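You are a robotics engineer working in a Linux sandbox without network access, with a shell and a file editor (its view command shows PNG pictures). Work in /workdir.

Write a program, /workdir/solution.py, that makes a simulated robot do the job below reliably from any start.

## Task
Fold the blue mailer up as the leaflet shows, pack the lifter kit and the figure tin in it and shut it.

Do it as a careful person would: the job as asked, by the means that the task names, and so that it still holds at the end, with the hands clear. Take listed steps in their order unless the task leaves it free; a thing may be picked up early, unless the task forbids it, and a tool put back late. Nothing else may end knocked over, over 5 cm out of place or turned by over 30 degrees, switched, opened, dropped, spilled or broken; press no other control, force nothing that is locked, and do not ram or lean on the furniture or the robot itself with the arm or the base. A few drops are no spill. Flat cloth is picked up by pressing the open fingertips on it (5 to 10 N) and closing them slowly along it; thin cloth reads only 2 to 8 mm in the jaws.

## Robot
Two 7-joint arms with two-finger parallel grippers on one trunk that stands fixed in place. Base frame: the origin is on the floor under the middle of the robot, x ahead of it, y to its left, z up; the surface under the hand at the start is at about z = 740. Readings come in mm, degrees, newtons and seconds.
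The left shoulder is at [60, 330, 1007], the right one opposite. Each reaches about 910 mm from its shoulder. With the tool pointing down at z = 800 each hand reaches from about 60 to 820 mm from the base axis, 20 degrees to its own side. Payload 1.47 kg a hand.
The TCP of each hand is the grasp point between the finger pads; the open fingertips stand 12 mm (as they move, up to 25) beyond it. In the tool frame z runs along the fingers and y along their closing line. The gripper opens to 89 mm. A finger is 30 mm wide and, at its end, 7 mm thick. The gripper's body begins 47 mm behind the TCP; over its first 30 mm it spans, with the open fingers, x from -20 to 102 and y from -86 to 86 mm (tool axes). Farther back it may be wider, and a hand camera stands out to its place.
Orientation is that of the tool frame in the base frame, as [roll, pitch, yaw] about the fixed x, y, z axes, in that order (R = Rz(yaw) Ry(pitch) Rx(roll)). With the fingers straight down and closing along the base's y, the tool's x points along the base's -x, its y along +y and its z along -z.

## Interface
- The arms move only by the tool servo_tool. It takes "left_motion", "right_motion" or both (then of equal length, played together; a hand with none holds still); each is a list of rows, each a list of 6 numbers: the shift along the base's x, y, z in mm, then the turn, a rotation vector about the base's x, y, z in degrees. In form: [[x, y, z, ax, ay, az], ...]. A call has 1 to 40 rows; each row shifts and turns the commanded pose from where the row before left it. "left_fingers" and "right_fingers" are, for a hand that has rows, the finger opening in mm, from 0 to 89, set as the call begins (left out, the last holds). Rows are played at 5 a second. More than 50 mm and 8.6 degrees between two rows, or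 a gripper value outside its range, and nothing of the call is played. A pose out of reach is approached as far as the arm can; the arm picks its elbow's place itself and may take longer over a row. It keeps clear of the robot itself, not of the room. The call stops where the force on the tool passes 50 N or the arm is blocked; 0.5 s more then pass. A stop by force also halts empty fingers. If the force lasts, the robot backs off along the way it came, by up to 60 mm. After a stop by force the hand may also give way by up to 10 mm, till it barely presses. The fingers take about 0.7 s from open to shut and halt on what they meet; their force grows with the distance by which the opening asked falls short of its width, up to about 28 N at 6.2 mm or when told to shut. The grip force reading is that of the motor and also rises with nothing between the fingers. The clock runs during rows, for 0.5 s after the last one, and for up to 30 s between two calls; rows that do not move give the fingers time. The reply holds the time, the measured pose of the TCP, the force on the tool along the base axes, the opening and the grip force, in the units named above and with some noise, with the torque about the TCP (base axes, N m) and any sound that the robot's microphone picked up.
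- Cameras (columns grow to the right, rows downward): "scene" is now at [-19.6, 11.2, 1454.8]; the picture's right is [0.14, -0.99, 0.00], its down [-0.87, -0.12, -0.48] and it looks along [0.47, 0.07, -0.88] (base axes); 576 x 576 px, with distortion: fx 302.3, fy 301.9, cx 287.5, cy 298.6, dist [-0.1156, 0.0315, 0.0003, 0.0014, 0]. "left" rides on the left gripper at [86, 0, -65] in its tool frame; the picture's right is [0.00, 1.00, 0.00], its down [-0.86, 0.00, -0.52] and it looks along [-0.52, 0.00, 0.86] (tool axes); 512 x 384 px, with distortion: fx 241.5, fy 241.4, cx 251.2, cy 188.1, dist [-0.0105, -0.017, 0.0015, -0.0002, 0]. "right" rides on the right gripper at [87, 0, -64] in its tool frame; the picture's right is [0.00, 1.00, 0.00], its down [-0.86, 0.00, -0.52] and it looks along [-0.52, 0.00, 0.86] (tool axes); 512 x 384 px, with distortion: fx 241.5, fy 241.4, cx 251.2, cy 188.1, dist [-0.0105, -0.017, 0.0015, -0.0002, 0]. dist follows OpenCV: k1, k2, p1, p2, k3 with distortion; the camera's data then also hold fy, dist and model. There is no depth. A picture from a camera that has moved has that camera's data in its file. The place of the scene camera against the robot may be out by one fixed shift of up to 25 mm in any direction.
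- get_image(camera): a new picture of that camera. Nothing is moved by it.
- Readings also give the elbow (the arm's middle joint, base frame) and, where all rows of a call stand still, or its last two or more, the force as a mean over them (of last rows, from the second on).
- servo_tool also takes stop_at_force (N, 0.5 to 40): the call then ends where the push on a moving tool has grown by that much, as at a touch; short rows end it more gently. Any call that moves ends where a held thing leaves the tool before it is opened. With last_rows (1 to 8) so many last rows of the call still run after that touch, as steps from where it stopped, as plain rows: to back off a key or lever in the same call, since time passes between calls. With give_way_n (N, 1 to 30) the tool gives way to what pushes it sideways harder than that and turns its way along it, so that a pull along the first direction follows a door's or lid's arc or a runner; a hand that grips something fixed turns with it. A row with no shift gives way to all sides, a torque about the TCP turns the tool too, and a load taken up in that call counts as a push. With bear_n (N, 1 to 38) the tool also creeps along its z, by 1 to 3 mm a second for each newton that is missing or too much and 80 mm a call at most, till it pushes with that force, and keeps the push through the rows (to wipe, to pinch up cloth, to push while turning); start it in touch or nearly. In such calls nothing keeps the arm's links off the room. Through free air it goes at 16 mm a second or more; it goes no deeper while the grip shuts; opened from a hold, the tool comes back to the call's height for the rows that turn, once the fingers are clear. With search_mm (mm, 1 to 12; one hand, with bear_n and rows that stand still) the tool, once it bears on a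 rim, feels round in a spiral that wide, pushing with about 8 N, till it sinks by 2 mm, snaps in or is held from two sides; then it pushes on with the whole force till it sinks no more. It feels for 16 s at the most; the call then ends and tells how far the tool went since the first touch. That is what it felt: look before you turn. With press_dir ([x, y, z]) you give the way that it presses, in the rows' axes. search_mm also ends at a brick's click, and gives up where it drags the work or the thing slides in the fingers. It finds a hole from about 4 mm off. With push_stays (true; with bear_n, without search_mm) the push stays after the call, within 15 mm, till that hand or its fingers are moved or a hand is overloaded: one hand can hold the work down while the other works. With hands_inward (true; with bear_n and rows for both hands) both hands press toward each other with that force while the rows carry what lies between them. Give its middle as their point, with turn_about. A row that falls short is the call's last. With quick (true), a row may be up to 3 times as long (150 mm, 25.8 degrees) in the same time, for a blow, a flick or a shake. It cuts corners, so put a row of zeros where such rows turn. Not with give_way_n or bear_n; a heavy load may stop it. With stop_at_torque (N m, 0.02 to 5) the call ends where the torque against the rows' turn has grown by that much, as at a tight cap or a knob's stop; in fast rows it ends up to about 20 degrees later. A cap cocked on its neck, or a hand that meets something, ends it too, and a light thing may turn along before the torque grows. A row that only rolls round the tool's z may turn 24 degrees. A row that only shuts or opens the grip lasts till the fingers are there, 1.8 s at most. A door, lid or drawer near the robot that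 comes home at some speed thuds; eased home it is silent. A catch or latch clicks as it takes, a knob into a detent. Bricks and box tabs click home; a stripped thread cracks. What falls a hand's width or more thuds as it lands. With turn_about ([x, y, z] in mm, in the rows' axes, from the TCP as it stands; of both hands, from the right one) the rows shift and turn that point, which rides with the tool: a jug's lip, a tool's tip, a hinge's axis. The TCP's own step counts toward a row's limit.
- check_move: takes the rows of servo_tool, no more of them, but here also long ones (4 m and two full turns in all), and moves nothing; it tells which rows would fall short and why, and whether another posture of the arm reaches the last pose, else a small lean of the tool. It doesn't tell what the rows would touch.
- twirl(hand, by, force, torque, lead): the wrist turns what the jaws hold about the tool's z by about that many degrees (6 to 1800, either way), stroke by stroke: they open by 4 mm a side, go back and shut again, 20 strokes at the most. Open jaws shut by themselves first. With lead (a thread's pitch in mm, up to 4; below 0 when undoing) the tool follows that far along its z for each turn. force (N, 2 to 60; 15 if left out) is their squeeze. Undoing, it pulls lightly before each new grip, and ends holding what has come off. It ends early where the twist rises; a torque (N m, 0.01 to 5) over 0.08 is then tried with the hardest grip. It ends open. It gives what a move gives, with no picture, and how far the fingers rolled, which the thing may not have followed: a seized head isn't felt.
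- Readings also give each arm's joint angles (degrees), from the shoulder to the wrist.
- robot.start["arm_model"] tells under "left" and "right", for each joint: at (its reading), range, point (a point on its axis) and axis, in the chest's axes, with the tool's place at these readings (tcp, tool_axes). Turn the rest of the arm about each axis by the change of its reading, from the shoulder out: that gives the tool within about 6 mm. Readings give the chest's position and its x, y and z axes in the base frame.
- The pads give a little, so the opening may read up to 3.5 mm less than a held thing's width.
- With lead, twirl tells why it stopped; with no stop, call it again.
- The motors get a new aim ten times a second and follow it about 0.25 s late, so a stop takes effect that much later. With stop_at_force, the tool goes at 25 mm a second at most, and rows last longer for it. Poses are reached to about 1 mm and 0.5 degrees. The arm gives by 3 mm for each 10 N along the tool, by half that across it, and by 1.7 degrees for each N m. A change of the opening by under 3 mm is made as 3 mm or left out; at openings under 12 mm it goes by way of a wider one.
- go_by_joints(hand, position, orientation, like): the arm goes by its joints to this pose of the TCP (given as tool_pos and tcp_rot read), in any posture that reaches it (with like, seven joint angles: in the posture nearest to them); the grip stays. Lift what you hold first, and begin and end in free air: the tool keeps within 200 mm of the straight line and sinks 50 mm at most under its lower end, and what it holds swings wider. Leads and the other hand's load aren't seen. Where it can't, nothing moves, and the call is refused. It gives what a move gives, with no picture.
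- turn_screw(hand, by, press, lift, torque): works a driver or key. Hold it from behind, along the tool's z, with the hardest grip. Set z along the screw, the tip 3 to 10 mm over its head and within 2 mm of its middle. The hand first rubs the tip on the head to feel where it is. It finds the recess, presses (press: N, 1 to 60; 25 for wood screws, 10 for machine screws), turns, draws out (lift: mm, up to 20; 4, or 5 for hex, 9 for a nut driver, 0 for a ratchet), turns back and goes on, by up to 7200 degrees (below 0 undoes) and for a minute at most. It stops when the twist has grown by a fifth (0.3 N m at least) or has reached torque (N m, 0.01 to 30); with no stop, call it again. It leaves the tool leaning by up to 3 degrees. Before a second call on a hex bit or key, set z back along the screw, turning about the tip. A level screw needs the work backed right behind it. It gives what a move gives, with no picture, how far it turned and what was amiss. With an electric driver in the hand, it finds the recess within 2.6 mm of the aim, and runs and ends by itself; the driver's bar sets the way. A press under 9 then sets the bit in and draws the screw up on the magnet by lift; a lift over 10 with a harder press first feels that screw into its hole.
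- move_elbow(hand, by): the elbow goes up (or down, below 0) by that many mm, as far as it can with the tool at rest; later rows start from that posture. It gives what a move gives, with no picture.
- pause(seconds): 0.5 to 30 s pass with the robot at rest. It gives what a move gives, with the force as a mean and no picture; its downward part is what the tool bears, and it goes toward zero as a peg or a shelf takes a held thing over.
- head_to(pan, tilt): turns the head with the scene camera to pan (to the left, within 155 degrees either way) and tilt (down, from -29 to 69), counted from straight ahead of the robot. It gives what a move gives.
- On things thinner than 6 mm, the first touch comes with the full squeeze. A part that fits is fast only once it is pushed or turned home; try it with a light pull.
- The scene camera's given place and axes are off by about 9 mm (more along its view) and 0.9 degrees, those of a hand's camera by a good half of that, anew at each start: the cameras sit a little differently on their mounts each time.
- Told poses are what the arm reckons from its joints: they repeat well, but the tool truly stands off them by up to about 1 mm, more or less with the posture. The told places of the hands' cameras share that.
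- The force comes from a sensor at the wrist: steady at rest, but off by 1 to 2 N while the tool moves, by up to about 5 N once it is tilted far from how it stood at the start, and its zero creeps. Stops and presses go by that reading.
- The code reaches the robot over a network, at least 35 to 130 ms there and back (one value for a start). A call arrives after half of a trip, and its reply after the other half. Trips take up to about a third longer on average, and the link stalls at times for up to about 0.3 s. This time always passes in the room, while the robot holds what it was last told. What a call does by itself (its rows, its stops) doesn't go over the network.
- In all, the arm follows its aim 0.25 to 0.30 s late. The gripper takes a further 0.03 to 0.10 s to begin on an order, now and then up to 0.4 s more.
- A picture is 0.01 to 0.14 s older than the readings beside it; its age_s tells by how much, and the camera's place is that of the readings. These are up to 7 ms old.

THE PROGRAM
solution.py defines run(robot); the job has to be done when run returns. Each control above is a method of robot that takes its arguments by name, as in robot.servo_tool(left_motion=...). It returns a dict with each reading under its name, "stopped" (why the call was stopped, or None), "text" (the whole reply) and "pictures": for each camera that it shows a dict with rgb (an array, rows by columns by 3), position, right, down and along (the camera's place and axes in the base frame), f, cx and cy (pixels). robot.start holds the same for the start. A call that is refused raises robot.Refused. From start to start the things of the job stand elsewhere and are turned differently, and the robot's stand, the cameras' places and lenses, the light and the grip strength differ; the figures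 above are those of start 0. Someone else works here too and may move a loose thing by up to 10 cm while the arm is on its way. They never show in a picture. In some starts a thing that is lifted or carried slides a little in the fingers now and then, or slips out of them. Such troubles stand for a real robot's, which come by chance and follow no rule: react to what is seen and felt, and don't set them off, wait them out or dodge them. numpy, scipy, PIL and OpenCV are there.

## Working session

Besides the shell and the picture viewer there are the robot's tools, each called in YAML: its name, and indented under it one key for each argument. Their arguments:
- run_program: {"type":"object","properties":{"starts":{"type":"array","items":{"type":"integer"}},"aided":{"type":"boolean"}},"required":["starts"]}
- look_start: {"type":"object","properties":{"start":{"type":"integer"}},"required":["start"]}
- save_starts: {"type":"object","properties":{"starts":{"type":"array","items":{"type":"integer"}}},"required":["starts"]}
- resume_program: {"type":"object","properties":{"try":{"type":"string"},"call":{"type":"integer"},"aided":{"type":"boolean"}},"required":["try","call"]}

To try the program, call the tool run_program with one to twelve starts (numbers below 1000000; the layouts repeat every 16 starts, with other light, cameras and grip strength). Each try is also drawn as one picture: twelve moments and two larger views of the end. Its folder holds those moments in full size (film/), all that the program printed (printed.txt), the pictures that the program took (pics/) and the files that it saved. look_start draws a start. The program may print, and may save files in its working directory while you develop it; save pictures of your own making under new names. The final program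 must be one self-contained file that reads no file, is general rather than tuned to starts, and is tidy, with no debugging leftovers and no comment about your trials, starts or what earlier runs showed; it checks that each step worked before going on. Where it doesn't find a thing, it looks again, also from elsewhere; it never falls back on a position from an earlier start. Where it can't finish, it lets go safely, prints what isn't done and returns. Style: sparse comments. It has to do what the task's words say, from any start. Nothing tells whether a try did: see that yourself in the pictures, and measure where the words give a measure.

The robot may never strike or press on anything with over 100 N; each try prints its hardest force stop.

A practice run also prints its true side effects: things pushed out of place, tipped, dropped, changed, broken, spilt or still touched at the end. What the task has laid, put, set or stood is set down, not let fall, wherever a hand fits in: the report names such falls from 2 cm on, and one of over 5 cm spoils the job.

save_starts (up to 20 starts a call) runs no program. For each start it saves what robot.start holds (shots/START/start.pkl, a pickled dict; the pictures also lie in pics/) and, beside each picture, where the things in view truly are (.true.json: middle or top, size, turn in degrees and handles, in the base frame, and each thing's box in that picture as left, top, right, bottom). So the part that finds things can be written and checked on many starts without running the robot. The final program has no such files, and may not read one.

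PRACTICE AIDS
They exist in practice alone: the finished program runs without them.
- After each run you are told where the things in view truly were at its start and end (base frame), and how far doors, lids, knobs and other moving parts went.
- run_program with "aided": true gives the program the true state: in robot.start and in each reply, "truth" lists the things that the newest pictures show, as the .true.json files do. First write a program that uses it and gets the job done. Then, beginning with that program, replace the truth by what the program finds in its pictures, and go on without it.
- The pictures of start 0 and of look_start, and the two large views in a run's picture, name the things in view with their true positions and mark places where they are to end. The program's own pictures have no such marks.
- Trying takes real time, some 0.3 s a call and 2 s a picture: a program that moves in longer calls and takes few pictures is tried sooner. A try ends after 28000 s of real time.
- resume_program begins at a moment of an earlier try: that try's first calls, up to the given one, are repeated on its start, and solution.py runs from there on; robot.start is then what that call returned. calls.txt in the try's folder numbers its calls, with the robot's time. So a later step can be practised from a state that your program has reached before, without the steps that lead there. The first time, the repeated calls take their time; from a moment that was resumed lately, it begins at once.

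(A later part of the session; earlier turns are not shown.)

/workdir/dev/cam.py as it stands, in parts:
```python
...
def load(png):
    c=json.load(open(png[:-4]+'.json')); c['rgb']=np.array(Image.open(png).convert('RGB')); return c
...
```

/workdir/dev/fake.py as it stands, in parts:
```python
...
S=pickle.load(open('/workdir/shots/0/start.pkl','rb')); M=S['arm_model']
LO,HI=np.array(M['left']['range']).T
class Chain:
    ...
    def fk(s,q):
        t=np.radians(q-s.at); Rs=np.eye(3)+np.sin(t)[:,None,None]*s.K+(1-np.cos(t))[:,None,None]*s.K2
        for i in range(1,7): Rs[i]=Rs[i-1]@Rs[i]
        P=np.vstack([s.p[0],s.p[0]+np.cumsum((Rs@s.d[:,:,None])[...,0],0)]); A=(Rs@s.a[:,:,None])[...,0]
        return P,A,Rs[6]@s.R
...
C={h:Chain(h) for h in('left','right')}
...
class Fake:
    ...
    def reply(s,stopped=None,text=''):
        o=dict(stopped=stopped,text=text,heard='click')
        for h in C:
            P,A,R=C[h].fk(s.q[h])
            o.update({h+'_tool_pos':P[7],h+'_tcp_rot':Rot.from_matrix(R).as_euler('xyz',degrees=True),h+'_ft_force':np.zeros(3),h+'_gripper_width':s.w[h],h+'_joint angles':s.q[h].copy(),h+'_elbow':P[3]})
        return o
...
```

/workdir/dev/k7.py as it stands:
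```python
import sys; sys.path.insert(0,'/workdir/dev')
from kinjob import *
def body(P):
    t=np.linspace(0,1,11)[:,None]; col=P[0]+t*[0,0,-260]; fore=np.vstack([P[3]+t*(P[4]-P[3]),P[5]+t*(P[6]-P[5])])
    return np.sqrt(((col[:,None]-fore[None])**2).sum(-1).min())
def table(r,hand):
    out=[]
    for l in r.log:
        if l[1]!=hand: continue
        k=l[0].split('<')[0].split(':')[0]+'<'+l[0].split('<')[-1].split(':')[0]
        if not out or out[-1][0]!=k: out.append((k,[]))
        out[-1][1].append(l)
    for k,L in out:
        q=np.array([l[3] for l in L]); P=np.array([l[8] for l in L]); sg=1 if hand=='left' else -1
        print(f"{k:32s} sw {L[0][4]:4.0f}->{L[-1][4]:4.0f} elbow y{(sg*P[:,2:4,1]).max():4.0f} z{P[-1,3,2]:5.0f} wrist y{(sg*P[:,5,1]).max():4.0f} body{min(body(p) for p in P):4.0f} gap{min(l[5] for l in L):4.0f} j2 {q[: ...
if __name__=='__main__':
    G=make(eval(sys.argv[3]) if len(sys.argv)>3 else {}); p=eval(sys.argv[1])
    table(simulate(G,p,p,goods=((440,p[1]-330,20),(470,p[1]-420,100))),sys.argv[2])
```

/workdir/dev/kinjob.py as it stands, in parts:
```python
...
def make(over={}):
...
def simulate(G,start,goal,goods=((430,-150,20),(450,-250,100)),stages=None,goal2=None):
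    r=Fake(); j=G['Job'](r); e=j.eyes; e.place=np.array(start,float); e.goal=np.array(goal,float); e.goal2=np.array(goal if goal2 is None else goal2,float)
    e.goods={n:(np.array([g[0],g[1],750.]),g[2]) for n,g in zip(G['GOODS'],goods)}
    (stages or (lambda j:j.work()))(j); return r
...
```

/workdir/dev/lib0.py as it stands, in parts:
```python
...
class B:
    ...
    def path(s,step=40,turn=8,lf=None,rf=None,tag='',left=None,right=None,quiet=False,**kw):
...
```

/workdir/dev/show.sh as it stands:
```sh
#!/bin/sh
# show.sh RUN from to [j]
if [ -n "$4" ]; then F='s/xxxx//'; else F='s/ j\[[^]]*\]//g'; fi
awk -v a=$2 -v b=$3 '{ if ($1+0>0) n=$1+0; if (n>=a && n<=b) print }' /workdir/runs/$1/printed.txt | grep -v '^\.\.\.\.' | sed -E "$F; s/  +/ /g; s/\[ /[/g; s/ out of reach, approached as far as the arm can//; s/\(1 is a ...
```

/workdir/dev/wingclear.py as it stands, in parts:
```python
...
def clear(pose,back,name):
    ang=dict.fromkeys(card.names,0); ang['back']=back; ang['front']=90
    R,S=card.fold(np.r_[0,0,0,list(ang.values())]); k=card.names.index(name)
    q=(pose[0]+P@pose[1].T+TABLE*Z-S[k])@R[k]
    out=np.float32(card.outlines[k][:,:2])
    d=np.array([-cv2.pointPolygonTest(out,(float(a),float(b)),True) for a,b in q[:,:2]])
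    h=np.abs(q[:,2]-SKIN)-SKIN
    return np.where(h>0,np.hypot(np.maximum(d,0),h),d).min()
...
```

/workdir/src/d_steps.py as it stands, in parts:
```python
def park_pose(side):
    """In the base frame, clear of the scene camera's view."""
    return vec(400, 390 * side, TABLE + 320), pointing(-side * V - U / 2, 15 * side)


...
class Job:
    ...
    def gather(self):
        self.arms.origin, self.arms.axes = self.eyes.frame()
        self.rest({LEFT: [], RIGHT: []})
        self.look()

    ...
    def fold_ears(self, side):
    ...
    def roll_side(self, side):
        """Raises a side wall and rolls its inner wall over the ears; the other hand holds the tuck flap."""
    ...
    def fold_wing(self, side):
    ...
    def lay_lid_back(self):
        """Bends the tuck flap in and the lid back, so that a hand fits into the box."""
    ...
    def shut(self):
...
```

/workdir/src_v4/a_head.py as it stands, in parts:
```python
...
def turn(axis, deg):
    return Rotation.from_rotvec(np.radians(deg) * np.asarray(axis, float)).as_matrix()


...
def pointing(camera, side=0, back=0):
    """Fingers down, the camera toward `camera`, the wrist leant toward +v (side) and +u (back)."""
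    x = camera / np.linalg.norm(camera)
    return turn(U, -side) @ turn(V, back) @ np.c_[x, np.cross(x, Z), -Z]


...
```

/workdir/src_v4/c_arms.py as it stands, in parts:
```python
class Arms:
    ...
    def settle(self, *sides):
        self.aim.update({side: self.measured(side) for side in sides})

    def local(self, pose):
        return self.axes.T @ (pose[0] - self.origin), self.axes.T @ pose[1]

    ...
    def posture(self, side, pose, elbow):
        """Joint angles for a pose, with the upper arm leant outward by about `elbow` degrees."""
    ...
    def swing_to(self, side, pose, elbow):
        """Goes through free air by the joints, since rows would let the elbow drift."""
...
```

```bash
cd /workdir; W=175 dev/show.sh 058_start245 255 383 | grep -vE "rest:73[467]|go_by_joints"
```

```text
258 LOOK fold_wing:1045 [429.9 160.4 1.5] err [0.9 1.4 0.5] q [443 35] winR*=92/94 tilt=1 0s
259 let_go:758<fold_wing:1041 l[51.9 34.6 216.1] e[-0.9 0.4 0.1] F[-0.8 -0.3 1. ] w69.6 
265 LOOK hold_tuck:976<fold_wing:1041 [429.7 159.7 1.3] err [0.7 0.7 0.3] q [521 6] lid*=-0/0 1s
266 pinch:751<fold_wing:1041 r[49.9 -62.5 264.8] e[0.1 0. 1.2] F[-0.3 0.2 0. ] w69.6 
269 LOOK confirm:724<fold_wing:1041 [429.7 159.6 1.3] err [0.7 0.6 0.3] q [419 55] 0s
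270 pinch:753<fold_wing:1041 r[50.6 -35.2 214.8] e[-0.2 -0.2 -1.2] F[-0.6 0. 0.5] w69.6 
271 pinch:754<fold_wing:1041 r[50.4 -35.2 215. ] e[-0.4 -0.2 -1. ] F[-0.5 -0.3 0.3] w2.9 
272 hold_tuck:979<fold_wing:1041 r[51.7 -34.9 215.2] e[0.2 0.1 -0.8] F[-0.5 -0.2 0.4] w2.9 
275 LOOK hold_tuck:981<fold_wing:1041 [429.4 159.5 1. ] err [0.4 0.5 0. ] q [391 129] 2s
277 fold_flap:937<fold_wing:1042 l[71.1 174.5 137.8] e[0.1 -0.7 0.1] F[-1. -1.3 2. ] w0.0 
278 fold_flap:938<fold_wing:1042 l[70.5 135.7 137.5] e[-0.5 0.5 -0.2] F[-1.2 -1. 2.6] w0.0 
279 fold_flap:939<fold_wing:1042 l[15.9 57.2 137.8] e[-0.6 0.3 0.1] F[-2. 0.8 2.4] w0.0 
281 fold_flap:941<fold_wing:1042 l[-23.8 220.7 190.1] e[0.2 0.7 0.1] F[-1.5 -1.2 2. ] w0.0 
287 LOOK fold_wing:1045 [429.8 159.4 1. ] err [-0.2 0.4 -0. ] q [410 143] winL*=89/89 2s
288 pinch:751<lay_lid_back:1055 l[-51.6 39.2 112.2] e[-0.1 -0.1 -0.9] F[-0.4 0.1 0.8] w29.6 
291 LOOK confirm:724<lay_lid_back:1055 [432.9 160. 1. ] err [2.9 1. -0. ] q [248 35] 0s
292 pinch:753<lay_lid_back:1055 l[-51.3 25.2 60.3] e[0.2 0.2 0.3] F[-0.4 -0.1 0.6] w29.6 
293 pinch:754<lay_lid_back:1055 l[-51.1 25.3 60.1] e[0.4 0.3 0.1] F[-0.9 -0.4 0.7] w2.9 
294 lay_lid_back:1058 r[122.2 -35.6 86.9] e[1.1 -0.6 0.8] F[1.6 -0.9 1.7] w2.9 
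296 lay_lid_back:1060 r[102.3 -34.5 179.2] e[-0.1 0.5 -0.3] F[0.3 -0. 0.4] w2.9 
297 let_go:758<lay_lid_back:1061 r[101.9 -34.8 178.8] e[-0.6 0.2 -0.7] F[-0.2 0.4 -0.4] w50.5 
301 let_go:758<lay_lid_back:1062 l[-51.2 25.4 60.3] e[0.3 0.4 0.3] F[-0.5 -0.3 0.3] w24.9 
307 LOOK lay_lid_back:1064 [434. 160.3 0.8] err [1. 0.3 -0.2] q [598 12] lid*=-48/-49 tuck*=74/72 1s
308 pick:1090<pack:1126 r[113. -406.1 204.3] e[0.1 0.6 -0.2] F[-0.6 1.5 -0.3] w67.9 
309 SPOT lifter kit right (([552.2, -244.4, 750.5]), 47) miss 0.38 err (([0.2, 0.6, 1. ]), (0.4))
310 pick:1090<pack:1126 r[112. -406.6 99.7] e[-0.2 -0.2 -0.2] F[-0.6 0.8 -0.4] w67.9 
311 SPOT lifter kit right (([552.1, -245.4, 751.9]), 47) miss 0.46 err (([0.1, -0.4, 2.4]), (0.1))
312 pick:1097<pack:1126 r[112.5 -406.3 68.4] e[0.4 1.1 0.1] F[-0.1 1.5 -1.1] w67.9 
313 pick:1098<pack:1126 r[112.4 -407.6 42.6] e[0.3 -0.2 -0.7] F[-0.8 1. -0.5] w67.9 
314 pick:1099<pack:1126 r[112.5 -407.6 43.1] e[0.4 -0.2 -0.2] F[-1.1 1.1 0.1] w51.3 
315 put_in:1108<pack:1127 r[-1. -0.2 52.8] e[-1. -0.2 0.4] F[-0.8 0.7 -0.9] w51.3 
316 put_in:1110<pack:1127 r[-0.3 -0.1 40.6] e[-0.3 -0.1 0.2] F[-0.6 0.6 -1. ] w51.3 
317 put_in:1111<pack:1127 r[-0.4 -0.1 40.6] e[-0.4 -0.1 0.2] F[-0.7 0.7 -0.5] w56.3 
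318 put_in:1113<pack:1127 r[-0.4 -0.8 102.5] e[-0.4 -0.8 0.1] F[-0.5 0.2 -0.7] w56.3 
324 LOOK pack:1128 [434.2 160.1 0.9] err [1.2 0.1 -0.1] q [595 11] 0s
325 SPOT lifter kit right (([434.8, 164.1, 739.1]), 90) miss 0.47 err (([0.8, 4.1, -3.4]), (0.4))
326 pick:1090<pack:1126 r[46.3 -334.1 203.9] e[0.6 0.7 -0.1] F[-0.8 0.9 -0.6] w59.7 
327 SPOT figure tin right (([481.4, -174.4, 748.9]), 41) miss 0.42 err (([-0.6, -0.4, -0.6]), (0.8))
328 pick:1090<pack:1126 r[41.2 -335.8 97.9] e[-1. -0.5 -0.4] F[-0.3 1.1 -1.3] w59.7 
329 SPOT figure tin right (([481. , -174.7, 750. ]), 40) miss 0.35 err (([-1. , -0.7, 0.5]), (0.2))
330 pick:1097<pack:1126 r[42. -335.4 66.3] e[0.2 0.1 0.7] F[-0.7 0.9 -0.5] w59.7 
331 pick:1098<pack:1126 r[42.2 -335.1 40.6] e[0.4 0.4 0. ] F[-0.8 0.8 -0.6] w59.7 
332 pick:1099<pack:1126 r[42.3 -335. 40.8] e[0.5 0.5 0.2] F[-0.8 0.8 -0.7] w44.1 
333 put_in:1108<pack:1127 r[-0.1 -1.2 70.5] e[-0.1 -1.2 -0. ] F[-0.5 0.7 -0.9] w44.1 
334 put_in:1110<pack:1127 r[-0.5 -0.8 52.5] e[-0.5 -0.8 2. ] F[-1.2 0.4 1.1] w44.1 touch
335 put_in:1111<pack:1127 r[-0.5 -0.8 52.5] e[0. 0. 0.] F[-0.9 0.7 -0.3] w49.3 
336 put_in:1113<pack:1127 r[0. 0.5 103.7] e[0. 0.5 0.2] F[-0.8 0.8 -0.9] w49.3 
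342 LOOK pack:1128 [434.1 160.1 0.9] err [1.1 0.1 -0.1] q [600 9] 0s
343 SPOT figure tin right (([433.6, 159.4, 761.3]), 91) miss 0.70 err (([-0.4, -0.6, -0.2]), (0.1))
344 hold_corner:1138<shut:1183 l[-0.2 123.3 76.1] e[-0.2 -0.8 -0.7] F[-2.4 -1.1 1.7] w9.3 
345 hold_corner:1139<shut:1183 l[-0.1 107.3 77.4] e[-0.1 0.5 0.6] F[-2.1 -1.3 2. ] w9.3 
346 hold_corner:1140<shut:1183 l[0.7 107.3 73. ] e[0.7 0.5 3.2] F[-1.9 -1. 2.7] w9.6 touch
347 hold_corner:1141<shut:1183 l[0.6 107.3 72.4] e[-0.1 0. -0.6] F[-3.1 -0.8 9.9] w10.4 
351 LOOK confirm:724<shut:1183 [432.7 158.5 1.1] err [-0.3 0.5 0.1] q [445 9] lid*=-49/-49 tuck*=74/72 1s
352 bring_lid_over:1152<shut:1185 r[158. -24.6 137.3] e[-0.1 0.7 0.6] F[-0.9 0.9 0.2] w0.0 
353 bring_lid_over:1153<shut:1185 r[-15.8 -26.3 108.3] e[-0.6 -1. -0.4] F[0.3 0.9 1.3] w0.0 
360 LOOK bring_lid_over:1157<shut:1185 [432.3 158.7 0.9] err [-0.7 0.7 -0.1] q [467 7] lid*=35/34 tuck*=72/72 1s
361 tuck_in:1164<shut:1186 r[-24.3 -14.2 149.6] e[0.3 0.8 -0.1] F[-0.7 1.3 -0.5] w80.0 
362 tuck_in:1165<shut:1186 r[-28.7 -15.6 131.1] e[-0.3 -0.6 -0.7] F[-0.6 0.1 0.1] w80.0 
363 tuck_in:1168<shut:1186 r[-17.5 -14.8 134. ] e[-0.3 0.2 -0.1] F[-0.6 0.9 0.3] w58.0 
364 tuck_in:1168<shut:1186 r[-17.5 -15.6 131.3] e[-0.2 -0.6 -0.4] F[-1. 0.5 0.1] w51.9 
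365 tuck_in:1168<shut:1186 r[-17.5 -14.6 129.9] e[-0.9 0.4 -0. ] F[-1.9 1.7 0.5] w45.5 
366 tuck_in:1168<shut:1186 r[-15.7 -15.3 129.6] e[-0.6 -0.3 0.8] F[-2.9 0.2 0.7] w36.5 
367 tuck_in:1169<shut:1186 r[-33.6 -14.9 102.9] e[-0.6 0.1 0.7] F[-2.4 1.6 0.2] w36.5 
368 tuck_in:1171<shut:1186 r[-34.9 -15.5 101.3] e[0.7 -0.5 -0. ] F[0.8 0.2 0.3] w46.7 
369 tuck_in:1172<shut:1186 r[-36.1 -15.1 107.9] e[0.2 -0.1 0.8] F[1. 0.9 0.7] w60.3 
370 tuck_in:1173<shut:1186 r[-37.9 -15.1 90.2] e[0.3 -0.1 0.5] F[-0.9 0.8 2.9] w60.0 
371 tuck_in:1174<shut:1186 r[-38.5 -15.3 117.8] e[-0.3 -0.3 0.1] F[-1.2 0.8 -0.3] w60.0 
372 tuck_in:1176<shut:1186 r[-38.1 -0.1 101.2] e[-0.1 -0.1 0.1] F[-1.1 0.1 1.1] w0.0 
373 tuck_in:1177<shut:1186 r[-38.2 -0.2 86.2] e[-0.1 -0.1 1. ] F[-0.9 -0.2 3.7] w0.0 
383 LOOK shut:1190 [432.7 159.5 0.8] err [-0.3 0.5 -0.2] q [547 4] lid*=90/91 1s
```

```bash
cd /workdir; export OMP_NUM_THREADS=1; python3 - <<'E'
import sys; sys.path.insert(0,'dev')
from k7 import *
import fake
fake.LO[6]=-158
G=make(); p=(408,128,2.8)
r=simulate(G,p,p,goods=((440,p[1]-330,20),(470,p[1]-420,100)))
last=None
for i,l in enumerate(r.log):
    if l[1]=='left' and ('fold_flap' in l[0] or 'roll_side' in l[0]) :
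        nxt=[m for m in r.log[i+1:i+3] if m[1]=='left']
        if not nxt or nxt[0][0]!=l[0]: print(l[0],l[3],round(l[7][1]))
E
python3 - <<'E'
import pickle
L=pickle.load(open('/workdir/runs/058_start248/log.pkl','rb'))
for l in L:
    if 140<l['n']<281 and 'left_motion' in l['kw'] and l['where'].startswith(('fold_flap','roll_side')): print(l['n'],l['where'][:14],[round(x) for x in l['o']['left_joint angles']],round(l['o']['left_elbow'][1]),end=' | ')
E
```

```text
get_ready:111<fold_flap:307 [-133.   48.  109.  147.   -1.   63. -158.] 514
fold_flap:308<fold_ears:331 [ -93.   61.   67.  140.  -10.   29. -158.] 597
fold_flap:309<fold_ears:331 [ -88.   61.   66.  142.  -10.   22. -155.] 594
fold_flap:310<fold_ears:331 [ -83.   58.   67.  156.   -9.    6. -152.] 583
fold_flap:312<fold_ears:331 [-131.   55.  107.  146.   -8.   63. -152.] 537
get_ready:111<fold_flap:307 [-133.   48.  109.  147.   -1.   63. -158.] 514
fold_flap:308<fold_ears:331 [-121.   53.   76.  163.  -26.   37. -158.] 562
fold_flap:309<fold_ears:331 [-115.   52.   75.  167.  -26.   29. -153.] 568
fold_flap:310<fold_ears:331 [ -87.   53.   70.  158.  -23.   17. -143.] 572
fold_flap:312<fold_ears:331 [-129.   59.  105.  146.  -13.   64. -147.] 552
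get_ready:111<roll_side:376 [-133.   48.  109.  147.   -1.   63. -158.] 514
roll_side:377<insist:571 [-123.   49.   92.  152.  -28.   48. -158.] 542
roll_side:378<insist:571 [-115.   48.   79.  152.  -34.   41. -158.] 557
roll_side:379<insist:571 [-113.   59.   72.  148.  -28.   45. -157.] 588
roll_side:381<insist:571 [-117.   58.   96.  157.  -18.   44. -142.] 571
roll_side:382<insist:571 [-119.   57.   95.  159.  -20.   42. -143.] 569
roll_side:383<insist:571 [ -95.   21.  115.  151.  -29.   42. -133.] 418
roll_side:385<insist:571 [ -69.    7.   86.  155.  -16.   25. -145.] 346
roll_side:390<insist:571 [ -69.    7.   86.  155.  -16.   25. -145.] 346
roll_side:392<insist:571 [ -69.    7.   86.  155.  -16.   25. -145.] 346
roll_side:393<insist:571 [-102.   24.  120.  152.  -30.   45. -134.] 432
roll_side:394<insist:571 [-102.   24.  120.  152.  -30.   45. -134.] 432
roll_side:395<insist:571 [-101.   22.  119.  152.  -29.   43. -135.] 425
roll_side:396<insist:571 [ -99.   20.  116.  153.  -28.   40. -136.] 414
roll_side:397<insist:571 [-102.   25.  121.  151.  -30.   46. -134.] 436
rest:105<roll_side:400 [-124.   49.  129.  146.  -38.   74. -148.] 519
rest:107<roll_side:400 [-135.   37.  114.  138.   20.   75. -110.] 477
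rest:108<roll_side:400 [-135.   37.  114.  138.   20.   75. -110.] 477
hold_tuck:350<roll_side:373 [-127.   15.  139.  137.   25.   50.  -90.] 382
roll_side:378<insist:571 [-127.   18.  133.  138.   31.   52. -100.] 398
roll_side:380<insist:571 [-127.   15.  139.  137.   26.   49.  -91.] 381
roll_side:401<insist:571 [-127.   15.  139.  136.   25.   50.  -90.] 381
get_ready:111<fold_flap:307 [-133.   48.  109.  147.   -1.   63. -158.] 514
fold_flap:308<fold_wing:413 [-114.   46.   95.  156.    9.   17. -157.] 542
fold_flap:309<fold_wing:413 [-108.   46.   97.  158.   11.   10. -154.] 542
fold_flap:310<fold_wing:413 [-103.   45.  106.  170.   14.   -5. -146.] 535
fold_flap:312<fold_wing:413 [-133.   48.  109.  147.   -1.   63. -158.] 514
148 fold_flap:937< [-91, 62, 66, 138, -12, 30, -157] 599 | 149 fold_flap:938< [-87, 62, 66, 141, -12, 24, -153] 595 | 150 fold_flap:939< [-83, 59, 66, 155, -14, 8, -148] 585 | 152 fold_flap:941< [-128, 55, 105, 145, -9, 64, -152] 544 | 154 fold_flap:937< [-120, 54, 75, 161, -27, 38, -157] 568 | 155 fold_flap:938< [-114, 53, 75, 165, -28, 31, -152] 572 | 156 fold_flap:939< [-87, 54, 70, 156, -25, 19, -142] 575 | 158 fold_flap:941< [-126, 59, 104, 144, -13, 65, -147] 558 | 180 roll_side:1006 [-122, 50, 92, 151, -29, 50, -158] 547 | 181 roll_side:1007 [-114, 48, 79, 152, -34, 41, -158] 557 | 182 roll_side:1008 [-112, 58, 72, 148, -26, 45, -158] 587 | 184 roll_side:1010 [-118, 56, 96, 156, -17, 44, -144] 568 | 185 roll_side:1011 [-119, 56, 95, 159, -18, 43, -145] 567 | 186 roll_side:1012 [-97, 21, 117, 152, -29, 41, -134] 418 | 187 roll_side:1014 [-73, 4, 91, 156, -11, 24, -150] 335 | 188 roll_side:1019 [-70, 5, 89, 156, -12, 24, -149] 337 | 189 roll_side:1019 [-71, 5, 89, 156, -12, 24, -149] 337 | 190 roll_side:1019 [-72, 6, 90, 156, -16, 25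, -146] 344 | 191 roll_side:1021 [-72, 6, 90, 156, -16, 25, -146] 345 | 192 roll_side:1022 [-101, 25, 120, 152, -31, 45, -134] 437 | 193 roll_side:1023 [-101, 25, 120, 152, -31, 45, -134] 437 | 194 roll_side:1024 [-100, 24, 118, 152, -31, 44, -135] 432 | 195 roll_side:1025 [-100, 22, 117, 153, -30, 42, -136] 423 | 196 roll_side:1026 [-102, 26, 121, 152, -31, 47, -134] 442 | 223 roll_side:1007 [-121, 20, 127, 138, 28, 51, -98] 412 | 225 roll_side:1009 [-120, 17, 132, 136, 22, 49, -89] 393 | 242 roll_side:1030 [-120, 17, 132, 137, 22, 49, -89] 394 | 276 fold_flap:937< [-113, 47, 95, 156, 8, 17, -156] 545 | 277 fold_flap:938< [-107, 46, 96, 158, 9, 10, -152] 542 | 278 fold_flap:939< [-101, 63, 83, 160, -86, 13, -71] 599 | 280 fold_flap:941< [-123, 87, 103, 147, -38, 71, -125] 602 | 
```

```bash
cd /workdir; export OMP_NUM_THREADS=1; sed -i "s/^LO,HI=np.array(M\['left'\]\['range'\]).T/LO,HI=np.array(M['left']['range']).T; LO[6]=-158; HI[6]=158/" dev/fake.py; cat > dev/k12.py <<'E'
import sys; sys.path.insert(0,'/workdir/dev')
from k7 import *
def stage(G,p,name):
    def go(j):
        a=j.arms; L,R=G['LEFT'],G['RIGHT']
        for side in(L,R):
            h=G['HAND'][side]; j.robot.q[h]=a.posture(side,a.local(G['park_pose'](side)),35); P,_,Rm=C[h].fk(j.robot.q[h]); j.robot.cmd[h]=(P[7],Rm)
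        a.reply=j.robot.reply(); a.settle(L,R); j.angles.update(front=85,back=77); j.gather(); j.robot.log.clear()
        try:
            for n in name:
                if n=='a': j.fold_ears(L)
                if n=='b': j.fold_ears(R)
                if n=='c': j.roll_side(L)
                if n=='d': j.roll_side(R)
                if n=='e': j.fold_wing(R)
                if n=='f': j.fold_wing(L)
                if n=='g': j.lay_lid_back()
                if n=='h': j.angles.update(lid=-49,tuck=73); j.shut()
        except G['Failed'] as e: pass
    r=simulate(G,p,p,stages=go)
    left=[l for l in r.log if l[1]=='left']; right=[l for l in r.log if l[1]=='right']
    return max(l[7][1] for l in left),min(body(l[8]) for l in left),min(body(l[8]) for l in right),min(l[3][3] for l in right),max(l[2] for l in r.log),min(l[5] for l in r.log)
if __name__=='__main__':
    G=make()
    for p in eval(sys.argv[2]):
        print(p,end=' ')
        for n in sys.argv[1].split(','):
            e,bl,br,j4,err,gap=stage(G,p,n); print(f"| {n} e{e:.0f} L{bl:.0f} R{br:.0f}",f'j4={j4:.0f}'*int(j4<45)+' SHORT'*int(err>3)+f' gap{gap:.0f}'*int(gap<175),end='')
        print(flush=True)
E
time python3 dev/k12.py a,b,c,d,e,f,g,h "[(x,y,w) for w in(2,-8,-18) for x,y in((390,130),(420,130),(460,130),(390,200),(420,200),(460,200),(420,70))]"
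```

```text
(390, 130, 2) | a e599 L169 R208 | b e468 L151 R171 | c e586 L191 R253 | d e457 L264 R214 | e e457 L265 R192 | f e542 L138 R253 | g e468 L192 R221 | h e468 L246 R221 
(420, 130, 2) | a e597 L189 R227 | b e482 L176 R194 | c e593 L211 R267 | d e466 L282 R234 | e e466 L282 R211 | f e547 L163 R267 | g e482 L212 R239 | h e498 L250 R239 
(460, 130, 2) | a e591 L215 R247 | b e492 L207 R222 | c e597 L237 R276 | d e472 L290 R255 | e e472 L290 R235 | f e549 L195 R276 | g e492 L238 R255 | h e508 L268 R255 
(390, 200, 2) | a e608 L203 R232 | b e464 L152 R197 | c e595 L206 R265 | d e467 L265 R232 | e e452 L265 R222 | f e558 L154 R265 | g e464 L175 R234 | h e499 L251 R234 
(420, 200, 2) | a e609 L219 R247 | b e479 L177 R215 | c e604 L226 R276 | d e464 L277 R249 | e e464 L278 R237 | f e566 L176 R276 | g e479 L199 R250 | h e510 L264 R250 
(460, 200, 2) | a e606 L238 R263 | b e492 L209 R238 | c e611 L248 R284 | d e477 L290 R264 | e e477 L290 R256 | f e572 L205 R284 | g e492 L228 R264 | h e518 L279 R264 j4=27
(420, 70, 2) | a e583 L172 R209 | b e490 L186 R186 | c e581 L202 R262 | d e471 L273 R222 | e e471 L273 R194 | f e534 L166 R262 | g e490 L228 R237 | h e490 L254 R237 
(390, 130, -8) | a e601 L214 R195 | b e468 L178 R135 | c e610 L223 R248 | d e460 L273 R176 | e e460 L273 R178 | f e568 L173 R248 | g e468 L201 R221 | h e497 L262 R221 
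(420, 130, -8) | a e599 L232 R212 | b e482 L201 R157 | c e612 L241 R262 | d e469 L282 R198 | e e469 L282 R187 | f e569 L197 R262 | g e482 L221 R239 | h e505 L274 R239 
(460, 130, -8) | a e599 L253 R234 | b e492 L230 R186 | c e610 L263 R276 | d e476 L290 R225 | e e476 L290 R213 | f e567 L225 R276 | g e492 L247 R255 | h e510 L284 R255 
(390, 200, -8) | a e620 L241 R225 | b e464 L178 R175 | c e621 L228 R260 | d e455 L284 R208 | e e455 L284 R205 | f e590 L191 R260 | g e464 L187 R234 | h e514 L274 R234 
(420, 200, -8) | a e618 L255 R238 | b e479 L203 R194 | c e625 L245 R273 | d e468 L287 R224 | e e468 L287 R218 | f e593 L211 R273 | g e479 L209 R250 | h e521 L285 R250 
(460, 200, -8) | a e616 L271 R256 | b e492 L232 R216 | c e625 L266 R284 | d e482 L295 R243 | e e482 L295 R238 | f e593 L236 R284 | g e492 L238 R264 | h e525 L294 R264 
(420, 70, -8) | a e582 L216 R189 | b e490 L207 R136 | c e595 L238 R258 | d e474 L273 R183 | e e474 L273 R159 | f e546 L195 R258 | g e490 L237 R237 | h e494 L261 R237 
(390, 130, -18) | a e614 L251 R176 | b e468 L203 R128 | c e622 L245 R247 | d e460 L275 R133 | e e460 L275 R128 | f e588 L208 R247 | g e468 L211 R221 | h e505 L265 R221 
(420, 130, -18) | a e614 L265 R193 | b e482 L226 R134 | c e619 L261 R262 | d e469 L284 R163 | e e469 L284 R155 | f e587 L229 R262 | g e482 L232 R234 | h e514 L275 R239 
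(460, 130, -18) | a e611 L281 R214 | b e492 L247 R163 | c e612 L278 R276 | d e477 L291 R200 | e e477 L291 R178 | f e586 L253 R276 | g e492 L257 R250 | h e522 L284 R255 
(390, 200, -18) | a e626 L270 R213 | b e464 L203 R204 | c e628 L240 R260 | d e456 L286 R204 | e e456 L287 R204 | f e611 L224 R260 | g e464 L199 R234 | h e520 L284 R234 
(420, 200, -18) | a e626 L280 R225 | b e479 L225 R218 | c e627 L257 R273 | d e469 L294 R217 | e e469 L294 R218 | f e610 L242 R273 | g e479 L222 R250 | h e525 L290 R250 
(460, 200, -18) | a e625 L291 R241 | b e492 L248 R232 | c e621 L275 R284 | d e483 L297 R235 | e e483 L297 R234 | f e609 L263 R284 | g e492 L250 R264 | h e531 L295 R264 
(420, 70, -18) | a e595 L255 R166 | b e490 L231 R111 | c e600 L261 R257 | d e473 L275 R143 | e e473 L275 R126 | f e565 L226 R257 | g e490 L246 R213 | h e510 L261 R237 
real	0m34.580s
user	0m34.326s
sys	0m0.058s
```

```bash
cd /workdir; export OMP_NUM_THREADS=1; cat > /tmp/k.py <<'E'
import sys; sys.path.insert(0,'/workdir/dev')
from k12 import *
for k in(0.7,0.9,1.1,1.3,1.6):
    G=make(); turn,pointing,Z,U=G['turn'],G['pointing'],G['Z'],G['U']
    G['slanted']=lambda side,lean=45,yaw=0: turn(Z, yaw * side) @ pointing(turn(Z, (k * lean - yaw / 2) * side) @ -U, lean * side)
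    for p in((410,130,2),(420,200,2),(410,130,8)):
        print(k,p,end=' ')
        for n in 'abcdef':
            e,bl,br,j4,err,gap=stage(G,p,n); print(f"| {n} e{e:.0f} L{bl:.0f} R{br:.0f}",' SHORT'*int(err>3),end='')
        print()
E
python3 /tmp/k.py
```

```text
0.7 (410, 130, 2) | a e598 L182 R221 | b e478 L167 R187 | c e591 L205 R262 | d e463 L273 R228 | e e463 L273 R204 | f e545 L154 R262 
0.7 (420, 200, 2) | a e609 L219 R247 | b e479 L177 R215 | c e604 L226 R276 | d e464 L277 R249 | e e464 L278 R237 | f e566 L176 R276 
0.7 (410, 130, 8) | a e596 L154 R229 | b e478 L153 R213 | c e574 L181 R260 | d e463 L263 R233 | e e463 L265 R223 | f e534 L135 R260 
0.9 (410, 130, 2) | a e580 L180 R221 | b e478 L167 R187 | c e576 L201 R262 | d e463 L273 R228 | e e463 L273 R204 | f e531 L159 R262 
0.9 (420, 200, 2) | a e590 L215 R247 | b e479 L177 R215 | c e594 L221 R276 | d e464 L277 R249 | e e464 L278 R236 | f e539 L177 R276 
0.9 (410, 130, 8) | a e581 L151 R229 | b e478 L153 R214 | c e559 L177 R260 | d e463 L263 R233 | e e463 L265 R223 | f e535 L141 R260 
1.1 (410, 130, 2) | a e562 L179 R221 | b e478 L167 R188 | c e562 L198 R262 | d e463 L273 R227 | e e463 L273 R204 | f e524 L166 R262 
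1.1 (420, 200, 2) | a e571 L213 R247 | b e479 L177 R216 | c e581 L217 R276 | d e464 L277 R249 | e e464 L278 R236 | f e510 L182 R276 
1.1 (410, 130, 8) | a e574 L152 R229 | b e478 L153 R214 | c e546 L175 R260 | d e463 L263 R233 | e e463 L265 R223 | f e540 L149 R260 
1.3 (410, 130, 2) | a e544 L182 R221 | b e478 L167 R189 | c e546 L197 R262 | d e463 L273 R226 | e e463 L273 R204 | f e505 L175 R262 
1.3 (420, 200, 2) | a e554 L213 R247 | b e479 L177 R217 | c e566 L215 R276 | d e464 L277 R249 | e e464 L278 R236 | f e479 L189 R276 
1.3 (410, 130, 8) | a e565 L155 R229 | b e478 L153 R215 | c e531 L173 R260 | d e463 L263 R233 | e e463 L265 R223 | f e550 L159 R260 
1.6 (410, 130, 2) | a e530 L190 R221 | b e478 L167 R191 | c e520 L196 R262 | d e463 L273 R226 | e e463 L273 R204 | f e478 L178 R262 
1.6 (420, 200, 2) | a e552 L217 R247 | b e479 L177 R219 | c e543 L212 R276 | d e464 L277 R249 | e e464 L278 R236 | f e479 L189 R276 
1.6 (410, 130, 8) | a e469 L233 R229  SHORT| b e478 L153 R217 | c e506 L174 R260 | d e463 L263 R233 | e e463 L265 R223 | f e478 L165 R260 
```

```bash
cd /workdir; export OMP_NUM_THREADS=1; cat > /tmp/k.py <<'E'
import sys; sys.path.insert(0,'/workdir/dev')
from k12 import *
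for el,roll,yaw in((25,0,0),(15,0,0),(5,0,0),(15,-10,0),(25,-10,0),(25,-20,0)):
    G=make(); turn,pointing,Z,U=G['turn'],G['pointing'],G['Z'],G['U']
    G['slanted']=lambda side,lean=45,y=0: turn(Z, yaw * side) @ pointing(turn(Z, roll * side) @ -U, lean * side)
    def get_ready(s,side):
        P=G['POSTURE']; P[6]=140 if side==1 else -80
        s.arms.swing_to(side,G['ready_pose'](side),el if side==1 else 55); P[6]=-80
    G['Job'].get_ready=get_ready
    for p in((410,130,2),(420,200,2),(390,200,2),(440,120,2)):
        print(el,roll,p,end=' ')
        for n in 'abef':
            e,bl,br,j4,err,gap=stage(G,p,n); print(f"| {n} e{e:.0f} L{bl:.0f} R{br:.0f} g{gap:.0f}",' SHORT'*int(err>3),end='')
        print()
    if el==15 and roll==0:
        r=simulate(G,(410,130,2),(410,130,2),goods=((440,-200,20),(470,-290,100)))
        for i,l in enumerate(r.log):
            if 'fold_flap' in l[0] and r.log[i+1][0]!=l[0]: print('   ',l[1],l[0],l[3],l[7],round(body(l[8])))
E
python3 /tmp/k.py
```

```text
25 0 (410, 130, 2) | a e530 L189 R221 g326 | b e478 L167 R187 g298 | e e463 L273 R233 g309 | f e478 L242 R262 g309 
25 0 (420, 200, 2) | a e560 L213 R247 g326 | b e479 L177 R215 g298 | e e464 L278 R250 g309 | f e515 L256 R276 g309 
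25 0 (390, 200, 2) | a e551 L198 R232 g326 | b e464 L152 R197 g298 | e e452 L265 R234 g309 | f e491 L241 R265 g309 
25 0 (440, 120, 2) | a e535 L203 R236 g326 | b e489 L193 R206 g298 | e e471 L285 R249 g309 | f e490 L256 R274 g309 
15 0 (410, 130, 2) | a e478 L200 R221 g326 | b e478 L167 R187 g298 | e e463 L273 R233 g309 | f e478 L247 R262 g309 
15 0 (420, 200, 2) | a e554 L215 R247 g326 | b e479 L177 R215 g298 | e e464 L278 R250 g309 | f e505 L257 R276 g309 
15 0 (390, 200, 2) | a e464 L210 R232 g326 | b e464 L152 R197 g298 | e e452 L265 R234 g309 | f e464 L245 R265 g309 
15 0 (440, 120, 2) | a e489 L220 R236 g326 | b e489 L193 R206 g298 | e e471 L285 R249 g309 | f e489 L263 R274 g309 
Trouble: a pose is out of the arm's reach
Trouble: a pose is out of the arm's reach
Trouble: a pose is out of the arm's reach
Trouble: a pose is out of the arm's reach
Not done (it has not worked in four attempts): left wall, right wall, right wing, left wing, tuck flap, packing the kit, packing the tin, shutting the lid
    right fold_flap:307<fold_ears:331 [ -86.   54.  103.  151.  -18.   30. -150.] [ 128. -554. 1190.] 233
    right fold_flap:308<fold_ears:331 [ -52.   73.   65.  128.  -34.   18. -158.] [ 274. -526. 1071.] 287
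    right fold_flap:309<fold_ears:331 [ -45.   72.   64.  126.  -34.   14. -155.] [ 297. -497. 1074.] 290
    right fold_flap:310<fold_ears:331 [ -30.   65.   59.  131.  -33.   -2. -146.] [ 323. -431. 1104.] 283
    right fold_flap:312<fold_ears:331 [ -84.   59.  101.  151.  -28.   33. -142.] [ 137. -570. 1165.] 236
    right fold_flap:307<fold_ears:331 [ -86.   54.  103.  151.  -18.   30. -150.] [ 128. -554. 1190.] 233
    right fold_flap:308<fold_ears:331 [ -52.   48.   64.  160.  -22.   -7. -158.] [ 242. -484. 1185.] 201
    right fold_flap:309<fold_ears:331 [ -40.   48.   62.  157.  -18.  -12. -155.] [ 268. -444. 1187.] 213
    right fold_flap:310<fold_ears:331 [ -24.   51.   58.  140.  -14.   -7. -152.] [ 303. -391. 1168.] 266
    right fold_flap:312<fold_ears:331 [ -86.   53.  104.  151.  -16.   30. -151.] [ 127. -552. 1193.] 233
    left fold_flap:307<fold_ears:331 [-160.   18.  133.  143.   29.   71.  143.] [  17.  386. 1296.] 257
    left fold_flap:308<fold_ears:331 [-162.  -36.  139.  124.   71.   82.  112.] [ 263.  300. 1222.] 293
    left fold_flap:309<fold_ears:331 [-158.  -33.  140.  126.   74.   78.  113.] [ 253.  287. 1230.] 290
    left fold_flap:310<fold_ears:331 [-147.  -23.  143.  141.   81.   67.  113.] [ 204.  274. 1261.] 263
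    left fold_flap:312<fold_ears:331 [-156.   20.  129.  143.   28.   70.  144.] [  13.  395. 1294.] 257
    left fold_flap:307<fold_ears:331 [-160.   18.  133.  143.   29.   71.  143.] [  17.  386. 1296.] 257
    left fold_flap:308<fold_ears:331 [-151.   -5.  128.  158.   58.   57.  109.] [ 131.  338. 1296.] 210
    left fold_flap:309<fold_ears:331 [-146.   -2.  132.  161.   63.   52.  112.] [ 119.  338. 1299.] 200
    left fold_flap:310<fold_ears:331 [-140.  -12.  141.  150.   77.   54.  116.] [ 158.  292. 1286.] 237
    left fold_flap:312<fold_ears:331 [-157.   20.  130.  144.   28.   70.  144.] [  13.  394. 1294.] 256
5 0 (410, 130, 2) | a e478 L200 R221 g326 | b e478 L167 R187 g298 | e e463 L273 R233 g309 | f e478 L247 R262 g309 
5 0 (420, 200, 2) | a e555 L215 R247 g326 | b e479 L177 R215 g298 | e e464 L278 R250 g309 | f e505 L257 R276 g309 
5 0 (390, 200, 2) | a e464 L210 R232 g326 | b e464 L152 R197 g298 | e e452 L265 R234 g309 | f e464 L245 R265 g309 
5 0 (440, 120, 2) | a e489 L219 R236 g326 | b e489 L193 R206 g298 | e e471 L285 R249 g309 | f e489 L263 R274 g309 
15 -10 (410, 130, 2) | a e478 L199 R221 g326 | b e478 L167 R190 g298 | e e463 L273 R233 g308 | f e478 L247 R262 g308 
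15 -10 (420, 200, 2) | a e555 L215 R247 g326 | b e479 L177 R215 g298 | e e464 L278 R250 g309 | f e505 L257 R276 g309 
15 -10 (390, 200, 2) | a e464 L210 R232 g326 | b e464 L152 R196 g298 | e e452 L265 R234 g308 | f e464 L245 R265 g308 
15 -10 (440, 120, 2) | a e489 L219 R236 g326 | b e489 L193 R210 g298 | e e471 L285 R249 g308 | f e489 L263 R274 g308 
25 -10 (410, 130, 2) | a e530 L189 R221 g326 | b e478 L167 R190 g298 | e e463 L273 R233 g308 | f e478 L242 R262 g309 
25 -10 (420, 200, 2) | a e560 L213 R247 g326 | b e479 L177 R215 g298 | e e464 L278 R250 g309 | f e515 L255 R276 g309 
25 -10 (390, 200, 2) | a e551 L198 R232 g326 | b e464 L152 R196 g298 | e e452 L265 R234 g308 | f e491 L241 R265 g309 
25 -10 (440, 120, 2) | a e535 L202 R236 g326 | b e489 L193 R210 g298 | e e471 L285 R249 g308 | f e490 L256 R274 g309 
25 -20 (410, 130, 2) | a e530 L188 R221 g325 | b e478 L167 R196 g297 | e e463 L273 R233 g308 | f e478 L242 R262 g309 
25 -20 (420, 200, 2) | a e560 L213 R247 g325 | b e479 L177 R217 g297 | e e464 L278 R250 g309 | f e515 L256 R276 g309 
25 -20 (390, 200, 2) | a e551 L198 R232 g325 | b e464 L152 R198 g297 | e e452 L265 R234 g308 | f e491 L241 R265 g309 
25 -20 (440, 120, 2) | a e535 L202 R236 g325 | b e489 L193 R216 g297 | e e471 L285 R249 g309 | f e490 L256 R274 g309 
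```

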